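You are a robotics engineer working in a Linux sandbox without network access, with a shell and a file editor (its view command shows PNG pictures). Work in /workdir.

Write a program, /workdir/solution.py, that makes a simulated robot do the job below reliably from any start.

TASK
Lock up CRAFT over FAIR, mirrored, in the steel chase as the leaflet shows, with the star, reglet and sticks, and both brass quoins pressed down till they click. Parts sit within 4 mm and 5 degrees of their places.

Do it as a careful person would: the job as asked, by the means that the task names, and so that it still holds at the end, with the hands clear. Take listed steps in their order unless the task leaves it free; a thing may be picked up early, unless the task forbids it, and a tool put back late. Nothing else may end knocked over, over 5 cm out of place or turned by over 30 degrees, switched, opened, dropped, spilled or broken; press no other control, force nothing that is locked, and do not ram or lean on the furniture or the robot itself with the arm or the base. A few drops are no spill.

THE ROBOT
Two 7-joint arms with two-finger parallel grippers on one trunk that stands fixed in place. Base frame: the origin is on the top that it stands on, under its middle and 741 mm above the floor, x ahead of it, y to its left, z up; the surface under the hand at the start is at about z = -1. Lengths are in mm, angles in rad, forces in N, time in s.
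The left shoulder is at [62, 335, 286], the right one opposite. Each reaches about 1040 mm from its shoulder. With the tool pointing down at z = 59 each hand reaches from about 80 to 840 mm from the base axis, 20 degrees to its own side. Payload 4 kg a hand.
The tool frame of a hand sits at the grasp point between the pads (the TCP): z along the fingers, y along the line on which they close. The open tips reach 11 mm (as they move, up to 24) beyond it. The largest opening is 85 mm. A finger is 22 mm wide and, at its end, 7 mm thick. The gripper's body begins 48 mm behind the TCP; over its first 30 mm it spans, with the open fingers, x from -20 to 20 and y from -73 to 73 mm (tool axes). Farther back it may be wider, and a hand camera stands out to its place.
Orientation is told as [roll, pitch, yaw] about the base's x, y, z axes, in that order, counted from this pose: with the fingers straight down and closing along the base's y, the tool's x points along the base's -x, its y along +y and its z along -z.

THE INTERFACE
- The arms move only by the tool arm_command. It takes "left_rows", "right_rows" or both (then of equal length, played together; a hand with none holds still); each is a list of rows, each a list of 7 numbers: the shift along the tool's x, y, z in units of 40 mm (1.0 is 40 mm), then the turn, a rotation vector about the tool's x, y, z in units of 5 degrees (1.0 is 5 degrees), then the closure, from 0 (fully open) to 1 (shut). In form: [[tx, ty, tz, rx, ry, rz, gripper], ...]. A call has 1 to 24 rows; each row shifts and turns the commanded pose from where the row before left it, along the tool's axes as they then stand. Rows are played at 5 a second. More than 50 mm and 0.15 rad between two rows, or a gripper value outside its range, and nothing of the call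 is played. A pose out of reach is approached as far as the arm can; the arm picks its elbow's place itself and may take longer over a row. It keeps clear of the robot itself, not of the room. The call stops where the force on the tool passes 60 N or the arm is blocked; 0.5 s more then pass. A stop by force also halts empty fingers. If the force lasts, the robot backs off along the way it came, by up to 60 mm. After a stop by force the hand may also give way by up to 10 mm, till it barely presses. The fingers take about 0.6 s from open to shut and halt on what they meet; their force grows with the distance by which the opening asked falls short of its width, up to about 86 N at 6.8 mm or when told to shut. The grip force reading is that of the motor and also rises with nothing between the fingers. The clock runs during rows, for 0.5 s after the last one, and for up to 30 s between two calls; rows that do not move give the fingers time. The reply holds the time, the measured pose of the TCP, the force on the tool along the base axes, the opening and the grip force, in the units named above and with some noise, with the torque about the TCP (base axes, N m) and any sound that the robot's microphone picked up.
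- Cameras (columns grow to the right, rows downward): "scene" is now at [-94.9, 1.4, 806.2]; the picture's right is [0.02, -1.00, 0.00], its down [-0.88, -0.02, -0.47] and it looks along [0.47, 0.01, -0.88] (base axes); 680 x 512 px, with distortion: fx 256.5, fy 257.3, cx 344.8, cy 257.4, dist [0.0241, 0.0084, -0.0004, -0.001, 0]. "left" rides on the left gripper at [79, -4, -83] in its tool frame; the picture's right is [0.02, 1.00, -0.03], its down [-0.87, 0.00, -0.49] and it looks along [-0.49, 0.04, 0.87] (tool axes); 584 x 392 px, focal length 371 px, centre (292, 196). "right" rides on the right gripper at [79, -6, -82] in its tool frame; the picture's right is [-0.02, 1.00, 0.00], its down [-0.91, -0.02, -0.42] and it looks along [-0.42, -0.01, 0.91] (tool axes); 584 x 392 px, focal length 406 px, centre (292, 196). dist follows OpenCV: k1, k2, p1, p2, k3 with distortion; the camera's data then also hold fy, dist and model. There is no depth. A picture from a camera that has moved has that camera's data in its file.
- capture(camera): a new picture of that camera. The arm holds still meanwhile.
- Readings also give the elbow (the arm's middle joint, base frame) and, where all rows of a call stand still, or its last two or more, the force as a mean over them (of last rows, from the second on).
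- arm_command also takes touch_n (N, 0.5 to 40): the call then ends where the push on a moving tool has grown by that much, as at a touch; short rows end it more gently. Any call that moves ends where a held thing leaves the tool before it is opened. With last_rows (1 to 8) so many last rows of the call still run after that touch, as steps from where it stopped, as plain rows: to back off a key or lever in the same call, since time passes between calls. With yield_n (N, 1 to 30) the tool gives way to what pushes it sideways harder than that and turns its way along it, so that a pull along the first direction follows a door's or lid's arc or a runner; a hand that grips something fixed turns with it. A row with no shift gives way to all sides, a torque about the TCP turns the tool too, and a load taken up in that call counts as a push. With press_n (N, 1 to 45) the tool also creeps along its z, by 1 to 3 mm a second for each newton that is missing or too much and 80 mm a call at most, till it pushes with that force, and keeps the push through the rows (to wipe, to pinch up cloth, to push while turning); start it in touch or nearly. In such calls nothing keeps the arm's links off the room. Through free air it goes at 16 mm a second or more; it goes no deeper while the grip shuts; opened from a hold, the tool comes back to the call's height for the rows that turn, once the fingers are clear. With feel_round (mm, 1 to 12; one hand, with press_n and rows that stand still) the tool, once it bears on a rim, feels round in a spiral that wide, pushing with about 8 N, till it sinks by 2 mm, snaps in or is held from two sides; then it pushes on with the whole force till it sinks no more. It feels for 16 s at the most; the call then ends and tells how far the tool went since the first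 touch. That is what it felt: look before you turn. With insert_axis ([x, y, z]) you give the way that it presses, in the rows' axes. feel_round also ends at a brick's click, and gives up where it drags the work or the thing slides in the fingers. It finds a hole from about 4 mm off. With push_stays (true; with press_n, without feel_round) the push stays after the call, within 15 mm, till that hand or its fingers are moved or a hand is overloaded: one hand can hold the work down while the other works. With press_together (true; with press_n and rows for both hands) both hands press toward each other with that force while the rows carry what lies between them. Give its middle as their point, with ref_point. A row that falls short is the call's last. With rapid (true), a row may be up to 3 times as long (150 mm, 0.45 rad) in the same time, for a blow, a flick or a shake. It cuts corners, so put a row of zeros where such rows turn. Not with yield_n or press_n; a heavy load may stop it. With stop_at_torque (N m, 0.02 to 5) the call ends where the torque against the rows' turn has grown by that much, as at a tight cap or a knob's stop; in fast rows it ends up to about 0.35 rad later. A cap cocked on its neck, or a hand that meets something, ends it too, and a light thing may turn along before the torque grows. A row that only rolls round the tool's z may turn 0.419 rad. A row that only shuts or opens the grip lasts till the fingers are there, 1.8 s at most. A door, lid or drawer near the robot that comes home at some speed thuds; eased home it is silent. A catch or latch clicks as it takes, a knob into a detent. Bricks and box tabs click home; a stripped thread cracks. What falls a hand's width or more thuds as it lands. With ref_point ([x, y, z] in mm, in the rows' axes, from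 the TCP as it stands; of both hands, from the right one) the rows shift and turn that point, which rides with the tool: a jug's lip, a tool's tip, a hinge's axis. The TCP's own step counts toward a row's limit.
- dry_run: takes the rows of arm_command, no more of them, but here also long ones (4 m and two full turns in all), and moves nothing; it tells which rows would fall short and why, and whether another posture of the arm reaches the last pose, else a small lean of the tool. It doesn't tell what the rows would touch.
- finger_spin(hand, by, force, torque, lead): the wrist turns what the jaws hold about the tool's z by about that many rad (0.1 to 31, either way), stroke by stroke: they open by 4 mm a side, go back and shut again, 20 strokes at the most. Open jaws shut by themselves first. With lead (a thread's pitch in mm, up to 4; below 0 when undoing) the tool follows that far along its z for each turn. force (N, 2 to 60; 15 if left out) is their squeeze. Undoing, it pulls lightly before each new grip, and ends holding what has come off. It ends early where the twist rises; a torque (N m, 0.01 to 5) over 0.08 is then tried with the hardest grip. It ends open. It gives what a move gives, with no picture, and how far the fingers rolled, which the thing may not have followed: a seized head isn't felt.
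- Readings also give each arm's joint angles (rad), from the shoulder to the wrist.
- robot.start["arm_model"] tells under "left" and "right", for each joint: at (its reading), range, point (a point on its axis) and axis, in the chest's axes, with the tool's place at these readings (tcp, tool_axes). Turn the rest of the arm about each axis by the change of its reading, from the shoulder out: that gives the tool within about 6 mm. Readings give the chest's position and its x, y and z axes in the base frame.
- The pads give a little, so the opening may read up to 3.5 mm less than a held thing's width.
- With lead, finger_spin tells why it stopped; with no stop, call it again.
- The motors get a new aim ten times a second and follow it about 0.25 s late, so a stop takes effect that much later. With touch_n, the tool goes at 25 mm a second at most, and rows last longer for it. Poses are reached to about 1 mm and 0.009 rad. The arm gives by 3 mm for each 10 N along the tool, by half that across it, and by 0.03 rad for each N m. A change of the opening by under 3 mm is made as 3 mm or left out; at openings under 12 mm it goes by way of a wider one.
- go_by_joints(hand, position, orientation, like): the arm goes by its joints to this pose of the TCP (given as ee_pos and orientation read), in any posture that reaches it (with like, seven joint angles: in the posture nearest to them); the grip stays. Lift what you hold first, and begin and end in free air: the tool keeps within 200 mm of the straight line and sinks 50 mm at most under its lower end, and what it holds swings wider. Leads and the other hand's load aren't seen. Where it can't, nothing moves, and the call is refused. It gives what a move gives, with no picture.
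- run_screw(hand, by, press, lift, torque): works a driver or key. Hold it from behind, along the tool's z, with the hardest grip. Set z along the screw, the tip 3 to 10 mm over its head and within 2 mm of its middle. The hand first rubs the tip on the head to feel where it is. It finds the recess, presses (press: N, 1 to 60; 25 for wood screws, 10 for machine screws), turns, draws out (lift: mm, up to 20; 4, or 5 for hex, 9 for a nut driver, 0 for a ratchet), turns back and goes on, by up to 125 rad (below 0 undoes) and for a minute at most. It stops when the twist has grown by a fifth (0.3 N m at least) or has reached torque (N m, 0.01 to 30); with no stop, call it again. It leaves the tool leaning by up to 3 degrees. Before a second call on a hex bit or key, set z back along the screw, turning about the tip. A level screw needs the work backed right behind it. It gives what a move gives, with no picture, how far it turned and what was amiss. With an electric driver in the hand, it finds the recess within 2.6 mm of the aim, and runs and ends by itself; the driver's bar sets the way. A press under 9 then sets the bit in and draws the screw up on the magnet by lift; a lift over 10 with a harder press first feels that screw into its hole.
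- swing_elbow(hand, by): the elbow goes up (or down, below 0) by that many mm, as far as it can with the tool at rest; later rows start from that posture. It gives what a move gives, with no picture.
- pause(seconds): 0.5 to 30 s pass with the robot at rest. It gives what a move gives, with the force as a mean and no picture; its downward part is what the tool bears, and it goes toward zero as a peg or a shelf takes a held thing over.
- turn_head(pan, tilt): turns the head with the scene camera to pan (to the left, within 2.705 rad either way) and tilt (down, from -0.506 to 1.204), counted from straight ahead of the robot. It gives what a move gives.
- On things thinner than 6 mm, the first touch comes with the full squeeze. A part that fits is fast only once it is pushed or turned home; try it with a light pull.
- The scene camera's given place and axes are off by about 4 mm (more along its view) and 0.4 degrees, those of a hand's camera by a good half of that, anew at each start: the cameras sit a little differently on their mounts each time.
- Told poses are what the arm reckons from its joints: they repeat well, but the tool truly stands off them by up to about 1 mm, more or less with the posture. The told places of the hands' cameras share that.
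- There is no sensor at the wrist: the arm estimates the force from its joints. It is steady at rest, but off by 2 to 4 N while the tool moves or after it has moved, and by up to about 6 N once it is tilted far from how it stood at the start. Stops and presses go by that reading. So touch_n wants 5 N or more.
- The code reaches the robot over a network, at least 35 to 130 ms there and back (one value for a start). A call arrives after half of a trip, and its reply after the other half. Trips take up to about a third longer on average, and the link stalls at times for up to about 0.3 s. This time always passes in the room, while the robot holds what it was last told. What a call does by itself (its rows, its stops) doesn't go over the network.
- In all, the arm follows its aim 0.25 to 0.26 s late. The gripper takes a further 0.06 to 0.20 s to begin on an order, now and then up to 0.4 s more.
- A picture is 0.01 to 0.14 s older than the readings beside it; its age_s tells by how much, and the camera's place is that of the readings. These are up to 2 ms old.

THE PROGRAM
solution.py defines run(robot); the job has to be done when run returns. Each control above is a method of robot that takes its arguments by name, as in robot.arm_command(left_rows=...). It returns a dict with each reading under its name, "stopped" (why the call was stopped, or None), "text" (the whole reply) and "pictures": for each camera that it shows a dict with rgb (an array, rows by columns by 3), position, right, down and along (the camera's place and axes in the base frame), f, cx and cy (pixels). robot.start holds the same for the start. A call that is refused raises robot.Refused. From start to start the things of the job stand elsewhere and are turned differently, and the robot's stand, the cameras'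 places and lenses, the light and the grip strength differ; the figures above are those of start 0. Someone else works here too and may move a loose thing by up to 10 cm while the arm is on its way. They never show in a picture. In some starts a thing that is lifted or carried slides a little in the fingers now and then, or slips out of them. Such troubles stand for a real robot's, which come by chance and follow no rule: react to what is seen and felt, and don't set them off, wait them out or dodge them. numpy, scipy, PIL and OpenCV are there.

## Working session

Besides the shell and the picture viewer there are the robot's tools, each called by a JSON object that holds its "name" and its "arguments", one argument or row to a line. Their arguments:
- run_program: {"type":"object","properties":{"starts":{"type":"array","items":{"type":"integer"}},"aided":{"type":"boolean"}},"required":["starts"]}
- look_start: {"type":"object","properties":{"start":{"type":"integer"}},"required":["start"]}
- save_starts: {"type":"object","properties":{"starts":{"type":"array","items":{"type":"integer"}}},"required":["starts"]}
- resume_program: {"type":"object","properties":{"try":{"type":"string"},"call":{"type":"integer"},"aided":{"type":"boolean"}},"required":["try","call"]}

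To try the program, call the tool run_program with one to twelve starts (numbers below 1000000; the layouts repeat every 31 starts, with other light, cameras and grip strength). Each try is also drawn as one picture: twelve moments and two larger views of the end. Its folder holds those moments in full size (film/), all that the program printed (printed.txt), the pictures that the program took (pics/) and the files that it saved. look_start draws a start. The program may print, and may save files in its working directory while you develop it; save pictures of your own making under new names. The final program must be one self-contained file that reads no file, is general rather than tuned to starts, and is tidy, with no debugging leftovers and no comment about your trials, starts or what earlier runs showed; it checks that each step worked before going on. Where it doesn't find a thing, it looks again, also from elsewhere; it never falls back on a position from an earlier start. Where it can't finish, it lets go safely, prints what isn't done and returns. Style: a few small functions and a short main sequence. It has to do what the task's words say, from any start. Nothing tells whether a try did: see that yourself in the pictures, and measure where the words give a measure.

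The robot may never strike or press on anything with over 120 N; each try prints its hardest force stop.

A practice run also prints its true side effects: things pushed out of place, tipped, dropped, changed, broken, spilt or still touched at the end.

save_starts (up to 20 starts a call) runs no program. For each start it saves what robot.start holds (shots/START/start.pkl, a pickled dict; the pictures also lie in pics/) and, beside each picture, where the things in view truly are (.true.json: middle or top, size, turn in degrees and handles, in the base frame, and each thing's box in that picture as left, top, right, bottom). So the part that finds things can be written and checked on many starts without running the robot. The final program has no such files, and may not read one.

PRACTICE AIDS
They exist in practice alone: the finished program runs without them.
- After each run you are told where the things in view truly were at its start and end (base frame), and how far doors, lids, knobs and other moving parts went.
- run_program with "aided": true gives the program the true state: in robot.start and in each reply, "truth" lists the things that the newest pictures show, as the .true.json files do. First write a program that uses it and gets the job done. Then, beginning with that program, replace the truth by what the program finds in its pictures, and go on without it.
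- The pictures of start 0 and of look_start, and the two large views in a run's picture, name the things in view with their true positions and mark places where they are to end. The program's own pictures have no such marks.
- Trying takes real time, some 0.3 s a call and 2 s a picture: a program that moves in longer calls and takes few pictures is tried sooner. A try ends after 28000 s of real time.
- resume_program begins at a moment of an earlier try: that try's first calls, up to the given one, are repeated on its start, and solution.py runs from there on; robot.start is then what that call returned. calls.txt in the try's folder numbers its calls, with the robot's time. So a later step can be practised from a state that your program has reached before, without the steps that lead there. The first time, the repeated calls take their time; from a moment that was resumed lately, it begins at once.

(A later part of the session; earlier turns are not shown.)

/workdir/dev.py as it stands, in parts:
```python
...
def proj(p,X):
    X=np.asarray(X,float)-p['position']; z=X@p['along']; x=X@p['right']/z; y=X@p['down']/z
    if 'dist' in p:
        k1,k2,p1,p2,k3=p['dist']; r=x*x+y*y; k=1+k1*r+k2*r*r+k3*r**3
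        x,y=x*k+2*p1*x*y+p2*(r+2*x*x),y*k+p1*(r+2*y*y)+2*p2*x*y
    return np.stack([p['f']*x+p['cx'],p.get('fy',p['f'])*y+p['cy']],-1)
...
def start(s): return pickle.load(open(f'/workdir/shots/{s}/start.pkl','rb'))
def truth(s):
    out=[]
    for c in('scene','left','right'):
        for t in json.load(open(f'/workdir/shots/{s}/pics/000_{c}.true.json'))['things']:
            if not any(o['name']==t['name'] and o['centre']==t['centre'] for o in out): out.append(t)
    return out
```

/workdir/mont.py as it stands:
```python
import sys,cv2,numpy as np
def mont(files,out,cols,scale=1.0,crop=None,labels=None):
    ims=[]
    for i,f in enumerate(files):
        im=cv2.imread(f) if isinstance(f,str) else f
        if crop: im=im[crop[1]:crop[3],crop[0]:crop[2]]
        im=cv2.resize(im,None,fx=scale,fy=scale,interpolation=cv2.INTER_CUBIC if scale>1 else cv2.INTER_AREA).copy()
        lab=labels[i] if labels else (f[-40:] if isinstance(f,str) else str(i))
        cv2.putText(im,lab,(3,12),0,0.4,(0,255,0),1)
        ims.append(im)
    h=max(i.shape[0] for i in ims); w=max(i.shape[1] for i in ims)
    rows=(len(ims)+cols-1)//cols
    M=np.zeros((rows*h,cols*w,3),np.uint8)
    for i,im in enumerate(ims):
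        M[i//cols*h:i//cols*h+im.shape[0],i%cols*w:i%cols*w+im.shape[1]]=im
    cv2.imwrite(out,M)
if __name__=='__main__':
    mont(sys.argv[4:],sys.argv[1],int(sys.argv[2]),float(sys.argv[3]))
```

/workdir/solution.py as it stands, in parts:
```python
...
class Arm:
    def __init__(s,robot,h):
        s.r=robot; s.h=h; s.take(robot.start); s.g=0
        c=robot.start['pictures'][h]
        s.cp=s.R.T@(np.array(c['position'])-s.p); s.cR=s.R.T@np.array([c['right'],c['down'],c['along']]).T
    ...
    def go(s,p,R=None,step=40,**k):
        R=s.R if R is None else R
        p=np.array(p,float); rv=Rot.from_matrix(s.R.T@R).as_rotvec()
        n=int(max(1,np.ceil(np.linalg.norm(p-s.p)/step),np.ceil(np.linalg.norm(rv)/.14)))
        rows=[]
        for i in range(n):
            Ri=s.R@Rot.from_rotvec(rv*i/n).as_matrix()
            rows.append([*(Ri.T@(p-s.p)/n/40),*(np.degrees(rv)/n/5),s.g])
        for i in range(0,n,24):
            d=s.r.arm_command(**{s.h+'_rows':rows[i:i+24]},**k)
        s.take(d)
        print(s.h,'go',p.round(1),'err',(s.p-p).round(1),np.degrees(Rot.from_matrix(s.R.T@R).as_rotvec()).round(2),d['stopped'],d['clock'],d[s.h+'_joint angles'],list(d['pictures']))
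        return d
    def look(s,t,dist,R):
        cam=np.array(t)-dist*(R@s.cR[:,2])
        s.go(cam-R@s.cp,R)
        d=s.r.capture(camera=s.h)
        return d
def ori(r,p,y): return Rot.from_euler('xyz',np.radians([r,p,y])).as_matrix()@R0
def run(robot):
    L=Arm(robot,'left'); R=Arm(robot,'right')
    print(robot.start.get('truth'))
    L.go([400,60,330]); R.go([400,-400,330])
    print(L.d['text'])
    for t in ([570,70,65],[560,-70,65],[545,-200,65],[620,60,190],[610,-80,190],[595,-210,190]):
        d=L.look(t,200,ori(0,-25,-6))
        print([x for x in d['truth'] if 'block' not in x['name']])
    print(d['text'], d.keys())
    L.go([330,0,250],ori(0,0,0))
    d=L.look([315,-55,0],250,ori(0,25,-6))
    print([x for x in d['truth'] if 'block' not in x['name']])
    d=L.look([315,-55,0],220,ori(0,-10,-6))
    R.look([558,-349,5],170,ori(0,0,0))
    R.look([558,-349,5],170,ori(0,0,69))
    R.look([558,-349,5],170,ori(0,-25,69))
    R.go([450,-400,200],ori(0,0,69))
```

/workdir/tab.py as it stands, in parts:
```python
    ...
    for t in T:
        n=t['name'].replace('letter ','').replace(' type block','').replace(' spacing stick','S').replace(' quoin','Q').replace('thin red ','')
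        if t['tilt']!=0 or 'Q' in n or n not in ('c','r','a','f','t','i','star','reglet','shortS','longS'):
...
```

View /workdir/tmp/m.png

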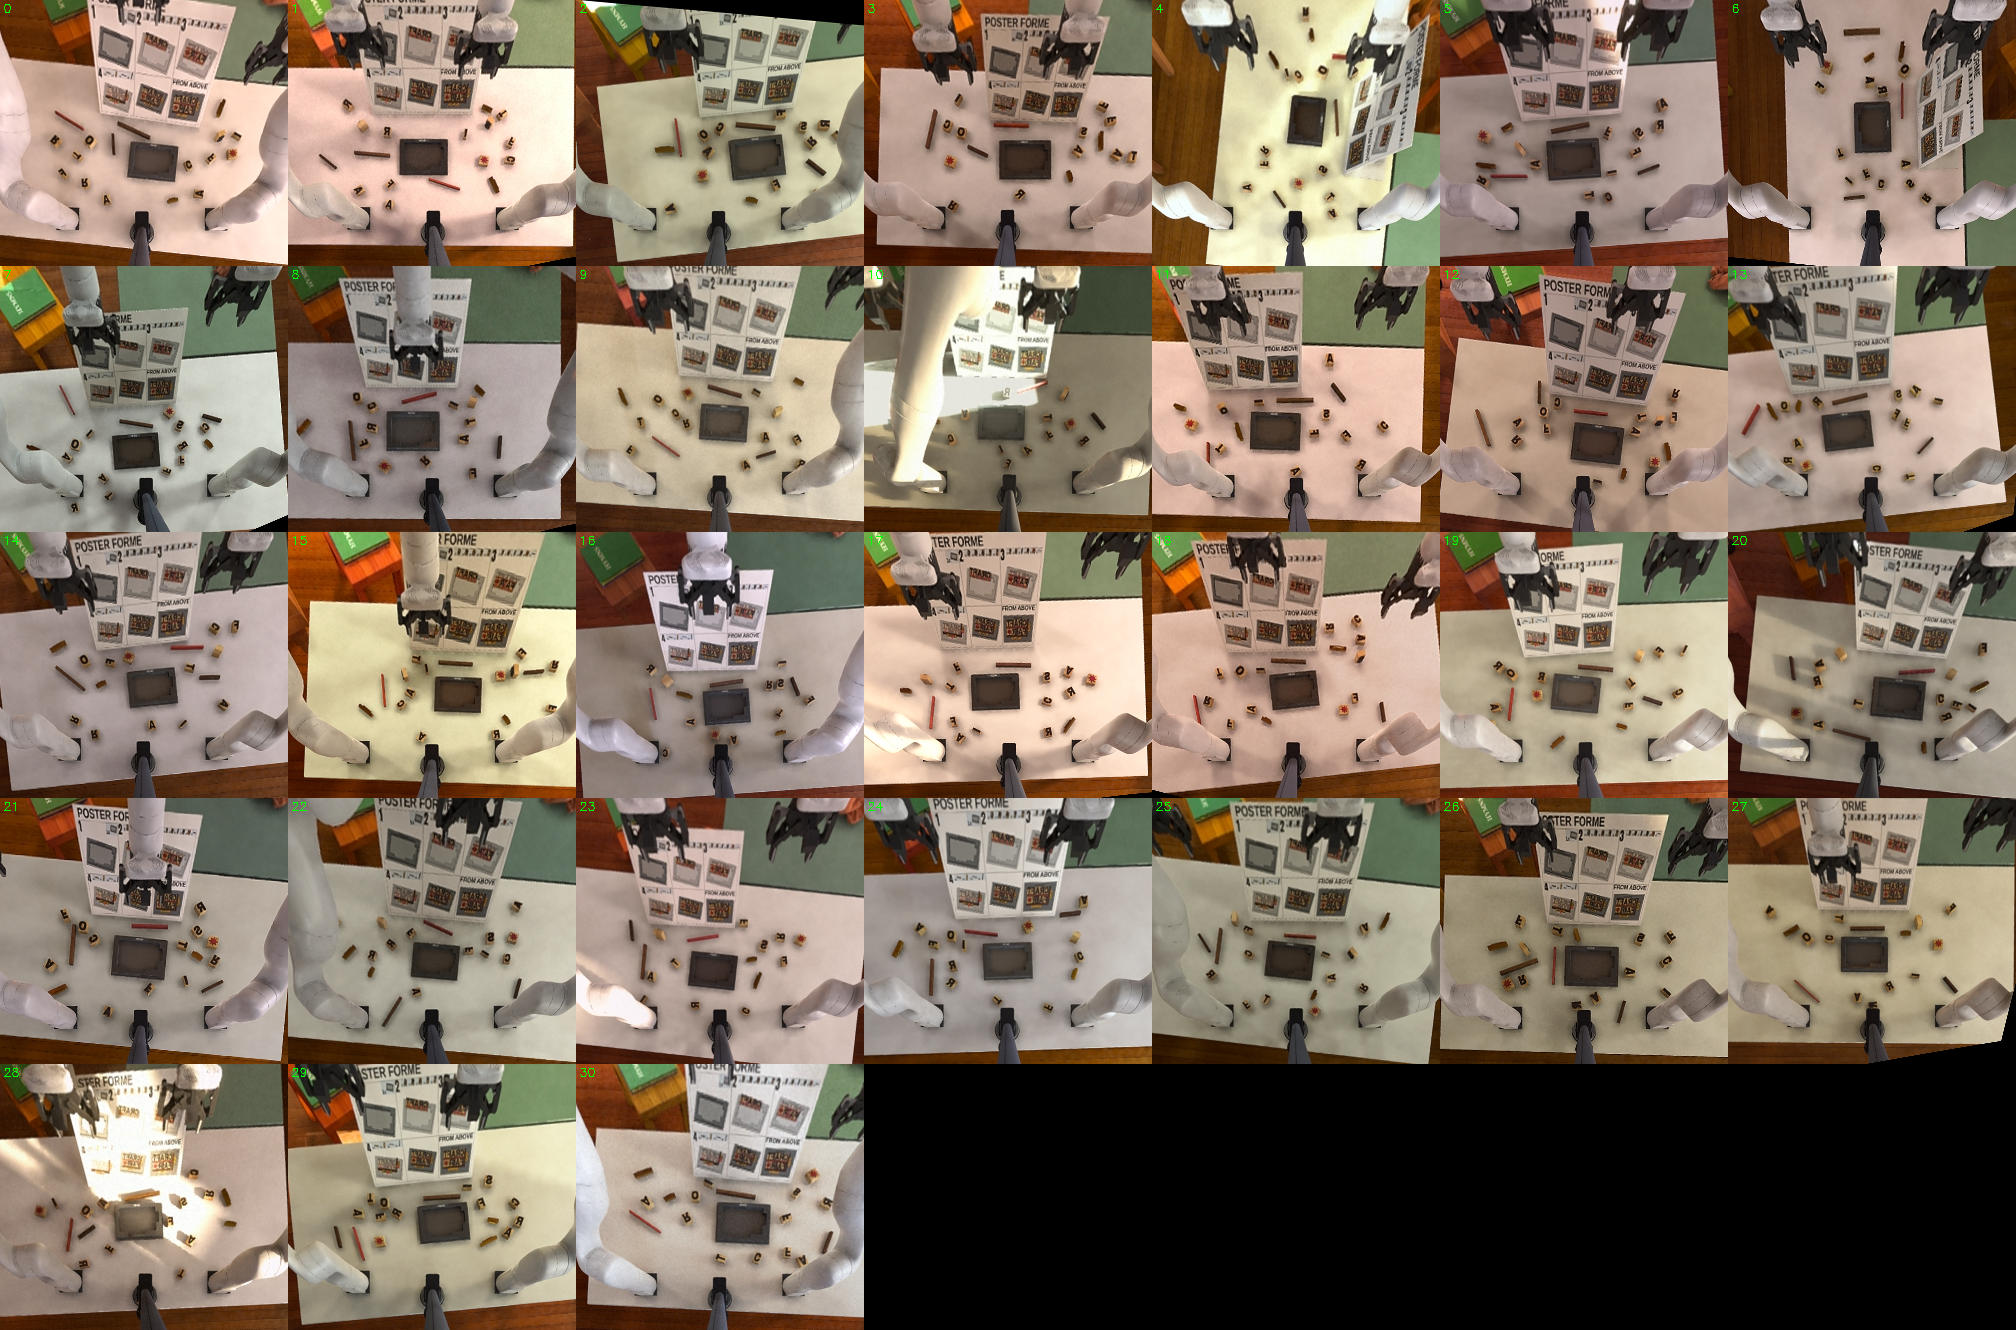

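```bash
cd /workdir; python3 - <<'E'
from dev import *
def nm(t): return t['name'].replace('letter ','').replace(' type block','').replace(' spacing stick','S').replace(' quoin','Q').replace('thin red ','')
for s in range(31):
    o=[]
    T=truth(s)[:15]
    for t in T:
        c=np.array(t['centre'][:2])
        dl=min(np.linalg.norm(c-[60,330]),np.linalg.norm(c-[60,-330])); dp=np.linalg.norm(c-[20,0])
        if dl<150 or dp<150 or dl>750: o.append(f"{nm(t)}{c.astype(int).tolist()}y{t['yaw']:.0f}(b{dl:.0f},p{dp:.0f})")
    print(s,' '.join(o))
for s in range(9):
    print(s,[ (a['centre'],a['yaw'],a['size'])==(b['centre'],b['yaw'],b['size']) for a,b in zip(truth(s)[:15],truth(s+31)[:15])].count(True), [np.round(start(k)['pictures']['scene']['position']).tolist() for k in (s,s+31)],[start(k)['left_ee_pos'] for k in (s,s+31)])
P=np.array([[start(s)[h+'_ee_pos'] for h in('left','right')] for s in range(31)]); print(P.min(0),P.max(0))
print(np.round([start(s)['left_joint angles']+start(s)['right_joint angles'] for s in range(31)],1)[:12])
print(np.abs([start(s)['left_orientation']+start(s)['right_orientation'] for s in range(31)]).max(0))
for s in range(6):
  d=start(s)
  print(d['arm_model']['left']['point'][:2],d['chest position'],[(np.round(d['pictures'][h]['position']-d[h+'_ee_pos']).tolist(),np.round(d['pictures'][h]['along'],2).tolist()) for h in('left','right')])
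mont([f'shots/{s}/pics/000_scene.png' for s in (7,12,16,25,26,27)],'tmp/m.png',3,1.6,(140,230,540,450))
E
```

```text
0 a[174, -251]y-5(b139,p294)
1 a[186, 327]y-148(b126,p367)
2 a[107, 214]y22(b125,p231)
3 r[114, 244]y57(b102,p261)
4 r[982, -43]y88(b966,p963) shortS[149, 72]y35(b273,p148) shortQ[892, -69]y-81(b872,p875) longQ[779, 98]y29(b756,p765)
5 
6 r[148, -236]y141(b129,p268) longS[898, 50]y92(b884,p879) shortQ[782, 17]y34(b787,p762) longQ[808, -130]y-9(b774,p799)
7 a[95, 189]y136(b145,p203) f[128, -97]y157(b243,p145) a[190, 351]y141(b132,p390) r[-36, 317]y-75(b97,p322)
8 star[148, 210]y140(b149,p246)
9 r[144, -360]y-119(b89,p381)
10 f[145, 7]y-113(b334,p125)
11 r[156, -292]y-122(b103,p322) a[128, 2]y-148(b335,p108) reglet[185, 399]y0(b143,p432)
12 i[73, -65]y167(b265,p84) star[161, -319]y176(b102,p349)
13 c[134, -26]y1(b313,p117) r[168, 363]y-1(b113,p392) star[146, 285]y-156(b97,p312)
14 r[126, 214]y98(b133,p239) r[191, 301]y153(b134,p346)
15 a[127, 47]y58(b291,p117) r[137, -283]y-83(b90,p306) shortQ[205, -333]y125(b145,p381)
16 c[57, 248]y-91(b82,p251) a[114, -58]y96(b277,p110) star[139, 26]y-12(b314,p122) shortQ[148, -267]y-166(b108,p296)
17 a[115, 216]y57(b127,p236) longQ[178, -265]y145(b135,p309)
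18 f[176, 279]y82(b127,p320)
19 a[176, 419]y-85(b146,p447) longQ[102, 124]y131(b210,p149)
20 a[173, 238]y-1(b146,p283) r[205, -330]y-159(b145,p378) longS[130, 91]y75(b249,p143) shortQ[71, -231]y-86(b100,p237)
21 shortS[199, -315]y-64(b140,p362) longQ[183, 363]y-66(b127,p398)
22 shortS[190, -386]y-15(b142,p422)
23 c[88, -117]y151(b215,p135) r[116, 109]y2(b228,p145) i[146, 340]y55(b87,p363)
24 t[129, 43]y139(b295,p117)
25 f[108, 219]y125(b121,p236) r[187, -299]y148(b131,p342) star[84, -84]y-36(b247,p106)
26 a[151, -52]y120(b293,p141) i[175, -369]y-43(b121,p400) r[117, 32]y6(b303,p102)
27 a[144, 67]y89(b276,p141) r[109, -2]y7(b332,p89) reglet[173, 293]y-132(b119,p331) shortS[202, -348]y-140(b143,p393)
28 r[139, 271]y-170(b99,p296)
29 
30 a[167, -366]y113(b113,p394) f[204, -300]y86(b147,p352)
0 15 [[-95.0, 1.0, 806.0], [-96.0, 0.0, 805.0]] [[542.9, 6.2, 322.2], [542.2, 38.3, 323.6]]
1 15 [[-95.0, 13.0, 807.0], [-95.0, 5.0, 806.0]] [[500.6, 211.0, 240.7], [419.5, 189.2, 322.6]]
2 4 [[-104.0, -5.0, 799.0], [-101.0, -14.0, 802.0]] [[446.5, 107.1, 286.4], [439.8, 131.7, 248.6]]
3 15 [[-97.0, -8.0, 804.0], [-96.0, -7.0, 806.0]] [[432.6, 157.5, 257.1], [404.7, 218.5, 274.1]]
4 15 [[-91.0, 1.0, 810.0], [-91.0, 0.0, 810.0]] [[427.0, 170.9, 318.8], [441.4, 128.5, 257.1]]
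5 15 [[-94.0, 4.0, 808.0], [-94.0, 4.0, 808.0]] [[437.2, 141.3, 323.4], [498.1, 217.8, 240.3]]
6 15 [[-89.0, -6.0, 813.0], [-89.0, -6.0, 813.0]] [[503.2, 205.8, 247.8], [490.4, 233.8, 263.2]]
7 15 [[-104.0, 21.0, 802.0], [-101.0, 10.0, 801.0]] [[432.9, 154.7, 250.2], [428.7, 166.4, 341.5]]
8 15 [[-96.0, 19.0, 808.0], [-100.0, 14.0, 803.0]] [[424.5, 490.1, 302.1], [485.7, 526.4, 303.4]]
[[ 376.2  -78.5  239.9]
 [ 373.  -528.1  232.2]] [[543.7 512.  346.2]
 [545.   49.7 341.8]]
[[ 0.5  0.7 -0.3  0.8  0.2  1.7  2.4  0.7  0.5  1.2  1.8 -0.4  1.2 -2.5]
 [-0.2  0.5 -0.8  1.5  0.4  1.2  2.6  0.1  0.4 -0.6  1.6  0.2  1.3  2.4]
 [ 0.2  0.4 -0.5  1.5  0.2  1.3  2.4  0.6  0.5  1.1  1.5 -0.4  1.5 -2.6]
 [-0.1  0.4 -0.7  1.7  0.3  1.2  2.5 -0.2  0.4 -0.8  1.6  0.3  1.3  2.4]
 [-0.3  0.4 -0.9  1.5  0.3  1.4  2.4 -0.3  0.5 -0.9  1.6  0.4  1.2  2.5]
 [-0.   0.3 -0.7  1.5  0.2  1.4  2.5 -0.1  0.3 -0.7  1.5  0.2  1.4  2.5]
 [-0.2  0.5 -0.8  1.5  0.4  1.3  2.5 -0.4  0.3 -1.   1.6  0.3  1.4  2.5]
 [-0.1  0.4 -0.7  1.7  0.3  1.2  2.4 -0.4  0.6 -1.1  1.5  0.5  1.4  2.4]
 [ 0.3  0.3  0.9  1.6 -0.2  1.3 -2.5  0.9  0.5  0.   1.4 -0.   1.3  2.3]
 [ 0.   0.4 -0.7  1.5  0.2  1.3  2.5  0.5  0.6  1.1  1.4 -0.6  1.4 -2.5]
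 [-2.2 -0.8 -1.3  1.6 -0.8  1.7 -2.3  0.2  0.4 -0.5  1.4  0.2  1.3  2.4]
 [-0.2  0.5 -0.8  1.5  0.4  1.3  2.6 -0.5  0.6 -1.1  1.5  0.5  1.4  2.4]]
[0.005 0.002 0.002 0.004 0.004 0.002]
[[60.0, 330.0, -128.3], [62.4, 334.8, 0.0]] [-0.1, 0.2, 285.7] [([-79.0, -5.0, 83.0], [0.49, 0.04, -0.87]), ([-79.0, -7.0, 82.0], [0.42, -0.01, -0.91])]
[[60.0, 330.0, -128.3], [58.8, 335.2, 0.0]] [0.0, -0.0, 285.8] [([-80.0, 1.0, 85.0], [0.36, -0.01, -0.93]), ([-81.0, 1.0, 83.0], [0.41, 0.0, -0.91])]
[[60.0, 330.0, -128.3], [60.8, 335.3, 0.0]] [-0.1, 0.0, 285.9] [([-82.0, 5.0, 84.0], [0.4, -0.07, -0.91]), ([-74.0, -5.0, 80.0], [0.4, -0.06, -0.91])]
[[60.0, 330.0, -128.3], [59.6, 335.4, 0.0]] [0.1, -0.1, 285.8] [([-80.0, -1.0, 84.0], [0.4, -0.02, -0.91]), ([-75.0, -4.0, 86.0], [0.37, -0.07, -0.93])]
[[60.0, 330.0, -128.3], [58.6, 335.2, 0.0]] [0.0, -0.1, 285.9] [([-83.0, -4.0, 83.0], [0.41, -0.05, -0.91]), ([-79.0, 1.0, 81.0], [0.41, -0.04, -0.91])]
[[60.0, 330.0, -128.3], [60.0, 335.4, 0.0]] [-0.0, 0.0, 285.8] [([-82.0, 0.0, 82.0], [0.43, 0.04, -0.9]), ([-79.0, -5.0, 86.0], [0.5, -0.06, -0.87])]
```

View /workdir/tmp/m.png

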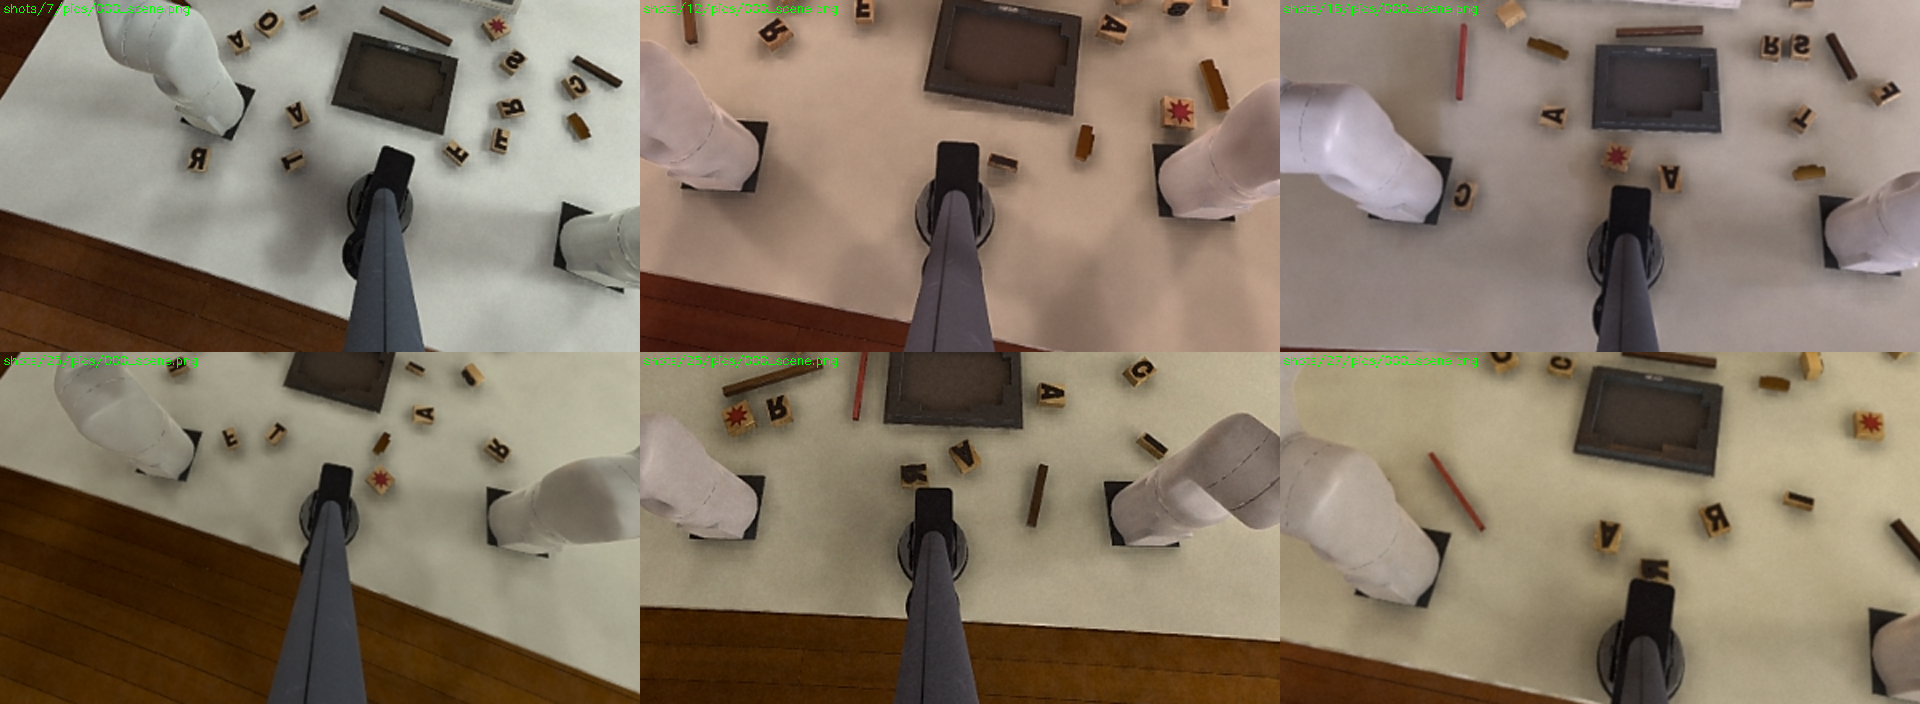

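```bash
cd /workdir; python3 - <<'E'
s=open('solution.py').read()
s=s[:s.index('def run(robot)')]
s=s.replace("        for i in range(0,n,24):","        rows+= [[0]*6+[s.g]]*2\n        for i in range(0,n+2,24):").replace(",list(d['pictures']))",")")
open('explore_base.py','w').write(s)
open('solution.py','w').write(s+'''
import time
def run(robot):
    t0=time.time()
    L=Arm(robot,'left'); R=Arm(robot,'right')
    L.go([400,300,330]); R.go([400,-300,330],ori(0,0,90))
    # chase from several sides
    for y,p,d in ((84,25,260),(84,0,220),(130,10,240),(174,25,260),(174,0,220),(264,25,260),(264,0,220),(264,-30,200)):
        R.look([320,-48,5],d,ori(0,p,y))
    R.go([320,-150,150],ori(0,0,204))
    # C block, yaw 114
    R.look([299,-204,10],150,ori(0,25,204))
    R.look([299,-204,10],160,ori(0,-40,204))
    R.go([320,-200,150],ori(0,0,114))
    R.look([299,-204,10],160,ori(0,-40,114))
    R.go([320,-200,150],ori(0,0,114))
    # long quoin
    R.go([520,-380,150],ori(0,0,159))
    R.look([558,-349,5],160,ori(0,25,159))
    R.look([558,-349,5],190,ori(0,-45,159))
    R.go([520,-380,150],ori(0,0,159))
    R.go([351,-399,150],ori(0,0,184))
    R.look([351,-399,10],150,ori(0,25,184))
    R.go([351,-399,150],ori(0,0,94))
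    R.look([351,-399,10],160,ori(0,-40,94))
    R.go([350,-300,200],ori(0,0,90))
    L.go([350,100,150],ori(0,0,0))
    R.look([350,100,230],380,ori(0,-50,90))
    L.go([350,100,150],ori(0,0,90))
    robot.capture(camera='right')
    for g in (.5,.8,1):
        L.g=g; d=L.go(L.p); print(g,d['left_finger_gap'],d['left_grip_force']); robot.capture(camera='right');robot.capture(camera='left')
    R.go([350,-300,250],ori(0,0,140))
    R.look([0,0,200],450,ori(0,-50,140))
    R.go([350,-300,200],ori(0,0,90))
    print(time.time()-t0)
    for rows in ([[0,5,3,0,0,0,0]],[[0,7,4,0,0,0,0]],[[0,-20,0,0,0,0,0]],[[0,0,0,0,0,36,0],[0,0,0,0,0,-10,0]],[[-7,7,4,0,0,0,0]],[[-10,0,0,0,0,0,0]],[[0,0,1,0,0,0,0]]):
        t0=time.time()
        d=robot.dry_run(right_rows=rows); print(rows,{k:v for k,v in d.items() if k!='truth'},time.time()-t0)
''')
E
```

```text
(no output)
```

{"name": "run_program", "arguments": {
  "starts": [0]
}}

```text
start 0: the program ran to its end; ended at 85 s after 65 calls; force stops 0; side effects: none; picture: runs/005_start0/film.png
truly, at the start (base frame, mm): letter c type block middle [299.0, -204.0, 10.0], turned 114.0 degrees; letter r type block middle [405.0, 383.0, 10.0], turned 50.0 degrees; letter a type block middle [174.0, -251.0, 10.0], turned -5.0 degrees; letter f type block middle [331.0, -304.0, 10.0], turned 42.0 degrees; letter t type block middle [340.0, 287.0, 10.0], turned 140.0 degrees; letter f type block middle [261.0, 349.0, 10.0], turned -54.0 degrees; letter a type block middle [146.0, 157.0, 10.0], turned -76.0 degrees; letter i type block middle [431.0, -419.0, 10.0], turned 150.0 degrees; letter r type block middle [218.0, 251.0, 10.0], turned 94.0 degrees; star type block middle [351.0, -399.0, 10.0], turned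 4.0 degrees; thin red reglet middle [500.0, 324.0, 6.0], turned -122.0 degrees; short spacing stick middle [395.0, 129.0, 6.0], turned 4.0 degrees; long spacing stick middle [457.0, 37.0, 6.0], turned -115.0 degrees; short quoin middle [147.0, -135.0, 6.0], turned -164.0 degrees; long quoin middle [558.0, -349.0, 6.0], turned 159.0 degrees; letter s type block middle [423.0, -340.0, 20.0], turned -69.0 degrees
truly, at the end (base frame, mm): letter c type block middle [299.0, -204.0, 10.0], turned 114.0 degrees; letter r type block middle [405.0, 383.0, 10.0], turned 50.0 degrees; letter a type block middle [174.0, -251.0, 10.0], turned -5.0 degrees; letter f type block middle [331.0, -304.0, 10.0], turned 42.0 degrees; letter t type block middle [340.0, 287.0, 10.0], turned 140.0 degrees; letter f type block middle [261.0, 349.0, 10.0], turned -54.0 degrees; letter a type block middle [146.0, 157.0, 10.0], turned -76.0 degrees; letter i type block middle [431.0, -419.0, 10.0], turned 150.0 degrees; letter r type block middle [218.0, 251.0, 10.0], turned 94.0 degrees; star type block middle [351.0, -399.0, 10.0], turned 4.0 degrees; thin red reglet middle [500.0, 324.0, 6.0], turned -122.0 degrees; short spacing stick middle [395.0, 129.0, 6.0], turned 4.0 degrees; long spacing stick middle [457.0, 37.0, 6.0], turned -115.0 degrees; short quoin middle [147.0, -135.0, 6.0], turned -164.0 degrees; long quoin middle [558.0, -349.0, 6.0], turned 159.0 degrees; letter s type block middle [423.0, -340.0, 20.0], turned -69.0 degrees
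eaches the last pose from here)', 'pictures': {}} 0.23383331298828125
[[0, 7, 4, 0, 0, 0, 0]] {'stopped': None, 'text': 'right hand would fall short: row 1 (row 1: joint 4 at its end (1 is at the shoulder); short by 195.0 mm and 0.0 rad; no clear posture reaches the last pose from here)', 'right hand would fall short': 'row 1 (row 1: joint 4 at its end (1 is at the shoulder); short by 195.0 mm and 0.0 rad; no clear posture reaches the last pose from here)', 'pictures': {}} 0.22948122024536133
[[0, -20, 0, 0, 0, 0, 0]] {'stopped': None, 'text': 'right hand would fall short: row 1 (row 1: joint 4 at its end (1 is at the shoulder); short by 389.0 mm and 0.0 rad; no clear posture reaches the last pose from here)', 'right hand would fall short': 'row 1 (row 1: joint 4 at its end (1 is at the shoulder); short by 389.0 mm and 0.0 rad; no clear posture reaches the last pose from here)', 'pictures': {}} 0.3643527030944824
[[0, 0, 0, 0, 0, 36, 0], [0, 0, 0, 0, 0, -10, 0]] {'stopped': None, 'text': 'right hand would fall short: row 1 (row 1: joint 6, 7 at its end (1 is at the shoulder); short by 1.0 mm and 0.122 rad; another posture of the arm reaches the last pose)', 'right hand would fall short': 'row 1 (row 1: joint 6, 7 at its end (1 is at the shoulder); short by 1.0 mm and 0.122 rad; another posture of the arm reaches the last pose)', 'pictures': {}} 0.3941683769226074
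[[-7, 7, 4, 0, 0, 0, 0]] {'stopped': None, 'text': "right hand would fall short: row 1 (row 1: the arm would meet the robot's body; short by 37.0 mm and 0.0 rad; no clear posture reaches the last pose from here)", 'right hand would fall short': "row 1 (row 1: the arm would meet the robot's body; short by 37.0 mm and 0.0 rad; no clear posture reaches the last pose from here)", 'pictures': {}} 0.3066067695617676
[[-10, 0, 0, 0, 0, 0, 0]] {'stopped': None, 'text': 'right hand would fall short: row 1 (row 1: the arm would meet the other arm; short by 97.0 mm and 0.0 rad; no clear posture reaches the last pose from here; it does with the tool turned by [0.0, -0.524, 0.0] rad about the base axes)', 'right hand would fall short': 'row 1 (row 1: the arm would meet the other arm; short by 97.0 mm and 0.0 rad; no clear posture reaches the last pose from here; it does with the tool turned by [0.0, -0.524, 0.0] rad about the base axes)', 'pictures': {}} 0.3020744323730469
[[0, 0, 1, 0, 0, 0, 0]] {'stopped': None, 'text': 'every row is in reach', 'every row is in reach': '', 'pictures': {}} 0.1302475929260254
```

```bash
cd /workdir; head -46 runs/005_start0/printed.txt | cut -c1-170; python3 - <<'E'
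from dev import *
f=sorted(glob.glob('runs/005_start0/pics/*.png'))[3:]
print([x[-13:] for x in f])
mont(f[8:15]+[f[0],f[6]],'tmp/m.png',3,1.1)
mont(f[15:],'tmp/m2.png',3,1)
E
```

```text
left go [400. 300. 330.] err [ 0.2 -0.7  0.1] [-0.06  0.   -0.11] None 2.8 [-0.188, 0.096, -0.304, 1.689, 0.03, 1.363, 3.021]
right go [ 400. -300.  330.] err [-0.5 -0.6 -0.1] [ 0.11  0.   -0.1 ] None 6.2 [0.852, 0.086, 0.848, 1.723, -0.065, 1.363, -1.564]
right go [314.9  -9.4 157.3] err [-0.7  0.2 -0.6] [-0.19 -0.21  0.15] None 8.9 [1.379, 0.731, 0.593, 1.501, -0.131, 1.375, -2.464]
right go [309.9 -60.2 122.8] err [-0.  -0.3  0.7] [-0.   0.4 -0. ] None 10.8 [1.206, 0.426, 0.518, 2.058, -0.321, 0.73, -2.161]
right go [311.7 -52.  142.6] err [ 0.6  0.4 -0.2] [ 0.19 -0.08 -0.11] None 13.1 [1.276, 0.424, 0.412, 1.969, 0.009, 0.819, -1.775]
right go [281.4 -53.1 157.3] err [-0.2  0.2 -0.2] [-0.01  0.19  0.27] None 15.4 [1.6, 0.29, 0.417, 2.231, 0.553, 0.6, -1.759]
right go [332.2 -58.1 122.8] err [-0.1 -0.8  0.1] [ 0.11 -0.29  0.01] None 17.4 [0.756, 0.431, -0.038, 1.988, 0.033, 0.721, -0.922]
right go [325.1 -86.6 157.3] err [-0.1 -0.4  0.4] [ 0.25 -0.32 -0.28] None 20.9 [-0.379, 0.407, -1.007, 2.285, -0.016, 0.353, 0.932]
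right go [330.1 -35.8 122.8] err [-0.4  0.7 -0.5] [-0.29  0.29  0.09] None 22.9 [0.466, 0.524, -0.504, 1.916, 0.342, 0.794, 0.311]
right go [334.1   4.8  88.9] err [ 0.2 -0.4  0. ] [ 0.16 -0.21  0.08] None 24.7 [0.85, 0.909, -0.342, 1.368, 0.436, 1.433, 0.154]
right go [ 320. -150.  150.] err [-0.2  0.1  0. ] [ 0.11  0.   -0.3 ] None 27.6 [0.422, 0.265, -0.216, 2.149, 0.086, 0.737, -0.283]
right go [ 267.9 -226.7   52.3] err [26.2 38.4 49.5] [ 0.16 12.62 -0.11] None 30.4 [0.175, 0.26, -0.483, 2.531, 0.792, 0.236, -0.976]
right go [ 331.1 -198.6   66.2] err [-0.6  1.  -0.1] [-0.08 -0.01  0.38] None 33.0 [0.058, 0.983, -0.644, 1.651, 0.379, 1.389, -0.442]
right go [ 320. -200.  150.] err [ 0.6 -0.2  0. ] [-0.11 -0.17 -0.21] None 36.6 [0.171, 0.225, -0.34, 2.218, 0.12, 0.714, -1.749]
right go [ 304.4 -236.1   66.2] err [-0.2 -0.2 -0. ] [-0.03  0.22  0.23] None 38.9 [-0.744, 0.833, -0.67, 2.211, -0.166, 0.642, -0.845]
right go [ 320. -200.  150.] err [ 1.   0.9 -0.1] [ 0.4  -0.11 -0.21] None 41.2 [0.19, 0.23, -0.321, 2.208, 0.112, 0.724, -1.744]
right go [ 520. -380.  150.] err [ 0.2  0.  -0.9] [-0.23  0.11 -0.  ] None 43.6 [-0.38, 0.572, -0.407, 1.679, 0.262, 0.946, -0.489]
right go [ 519.9 -343.1   57.3] err [ 0.2 -0.3  0.4] [ 0.12 -0.1   0.36] None 45.8 [0.412, 0.62, 0.428, 2.22, 0.74, -0.068, -1.215]
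right go [ 615.2 -380.    68.6] err [-12.1   4.3  -0.9] [-0.18 -7.93  0.15] None 49.2 [-0.183, 1.403, -0.188, 0.311, 0.021, 2.058, -0.269]
right go [ 520. -380.  150.] err [-0.5  0.3 -0.4] [ 0.   -0.23 -0.29] None 51.7 [-0.232, 0.538, -0.182, 1.691, 0.117, 0.922, -0.368]
right go [ 351. -399.  150.] err [-0.2 -0.6  0.4] [0.   0.   0.22] None 53.7 [-0.497, 0.237, -0.305, 2.194, 0.108, 0.723, 0.192]
right go [ 314.  -409.7   52.3] err [16.7  4.8 43.7] [ 0.04 11.19  0.22] None 55.0 [-0.696, 0.283, -0.367, 2.532, 0.024, 0.122, 0.403]
right go [ 351. -399.  150.] err [ 0.5 -0.3  0.4] [ 0.17 -0.    0.02] None 58.5 [-0.012, 0.222, 0.265, 2.206, -0.084, 0.726, -1.166]
right go [ 345.1 -431.    66.2] err [0.1 0.3 0.8] [-0.35  0.11 -0.07] None 60.6 [-0.819, 0.764, -0.037, 1.948, -0.489, 1.042, -0.337]
right go [ 350. -300.  200.] err [ 0.3  0.2 -0.7] [ 0.11 -0.11  0.3 ] None 63.2 [0.382, 0.106, 0.311, 2.14, -0.04, 0.902, -1.614]
left go [350. 100. 150.] err [ 0.5  1.  -0.2] [ 0.06 -0.11 -0.  ] None 65.6 [0.351, 0.393, -0.412, 1.983, 0.215, 0.81, 2.257]
right go [ 339.7 -153.2  337.3] err [ 0.4 -0.4  0.6] [-0.12  0.31 -0.1 ] None 68.0 [0.162, 0.044, 0.403, 2.103, -0.883, 1.381, -0.979]
left go [350. 100. 150.] err [ 0.6 -0.2 -0.3] [-0.11  0.    0.07] None 71.5 [0.627, 0.358, -0.052, 1.993, 0.028, 0.791, 0.874]
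left go [350.6  99.8 149.7] err [0. 0. 0.] [0. 0. 0.] None 73.2 [0.627, 0.358, -0.052, 1.993, 0.028, 0.791, 0.874]
0.5 42.3 0.0
left go [350.6  99.8 149.7] err [0. 0. 0.] [0. 0. 0.] None 74.8 [0.627, 0.358, -0.052, 1.993, 0.028, 0.791, 0.874]
0.8 16.5 0.1
left go [350.6  99.8 149.7] err [0. 0. 0.] [0. 0. 0.] None 76.4 [0.627, 0.358, -0.052, 1.993, 0.028, 0.791, 0.874]
1 0.0 68.5
right go [ 350. -300.  250.] err [0.  0.4 0.4] [ 0.29  0.12 -0.2 ] None 79.4 [0.337, 0.028, 0.243, 2.026, -0.003, 1.091, -0.794]
right go [ 238.6 -214.6  325.6] err [-1.4 -0.5 -0.4] [ 0.04 -0.5   0.28] None 81.8 [0.148, 0.227, 0.307, 1.922, -0.464, 1.785, -0.424]
right go [ 350. -300.  200.] err [-0.4  0.  -0.6] [ 0.4   0.4  -0.22] None 84.7 [0.386, 0.106, 0.326, 2.138, -0.054, 0.909, -1.602]
85.54705595970154
[[0, 5, 3, 0, 0, 0, 0]] {'stopped': None, 'text': 'right hand would fall short: row 1 (row 1: joint 4 at its end (1 is at the shoulder); short by 108.0 mm and 0.0 rad; no
[[0, 7, 4, 0, 0, 0, 0]] {'stopped': None, 'text': 'right hand would fall short: row 1 (row 1: joint 4 at its end (1 is at the shoulder); short by 195.0 mm and 0.0 rad; no
[[0, -20, 0, 0, 0, 0, 0]] {'stopped': None, 'text': 'right hand would fall short: row 1 (row 1: joint 4 at its end (1 is at the shoulder); short by 389.0 mm and 0.0 rad; 
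[[0, 0, 0, 0, 0, 36, 0], [0, 0, 0, 0, 0, -10, 0]] {'stopped': None, 'text': 'right hand would fall short: row 1 (row 1: joint 6, 7 at its end (1 is at the shoulder); shor
[[-7, 7, 4, 0, 0, 0, 0]] {'stopped': None, 'text': "right hand would fall short: row 1 (row 1: the arm would meet the robot's body; short by 37.0 mm and 0.0 rad; no clear
[[-10, 0, 0, 0, 0, 0, 0]] {'stopped': None, 'text': 'right hand would fall short: row 1 (row 1: the arm would meet the other arm; short by 97.0 mm and 0.0 rad; no clear p
[[0, 0, 1, 0, 0, 0, 0]] {'stopped': None, 'text': 'every row is in reach', 'every row is in reach': '', 'pictures': {}} 0.1302475929260254
['005_right.png', '007_right.png', '010_right.png', '012_right.png', '014_right.png', '017_right.png', '019_right.png', '021_right.png', '025_right.png', '028_right.png', '032_right.png', '037_right.png', '039_right.png', '044_right.png', '048_right.png', '053_right.png', '056_right.png', '058_right.png', '/059_left.png', '061_right.png', '/062_left.png', '064_right.png', '/065_left.png', '070_right.png']
```

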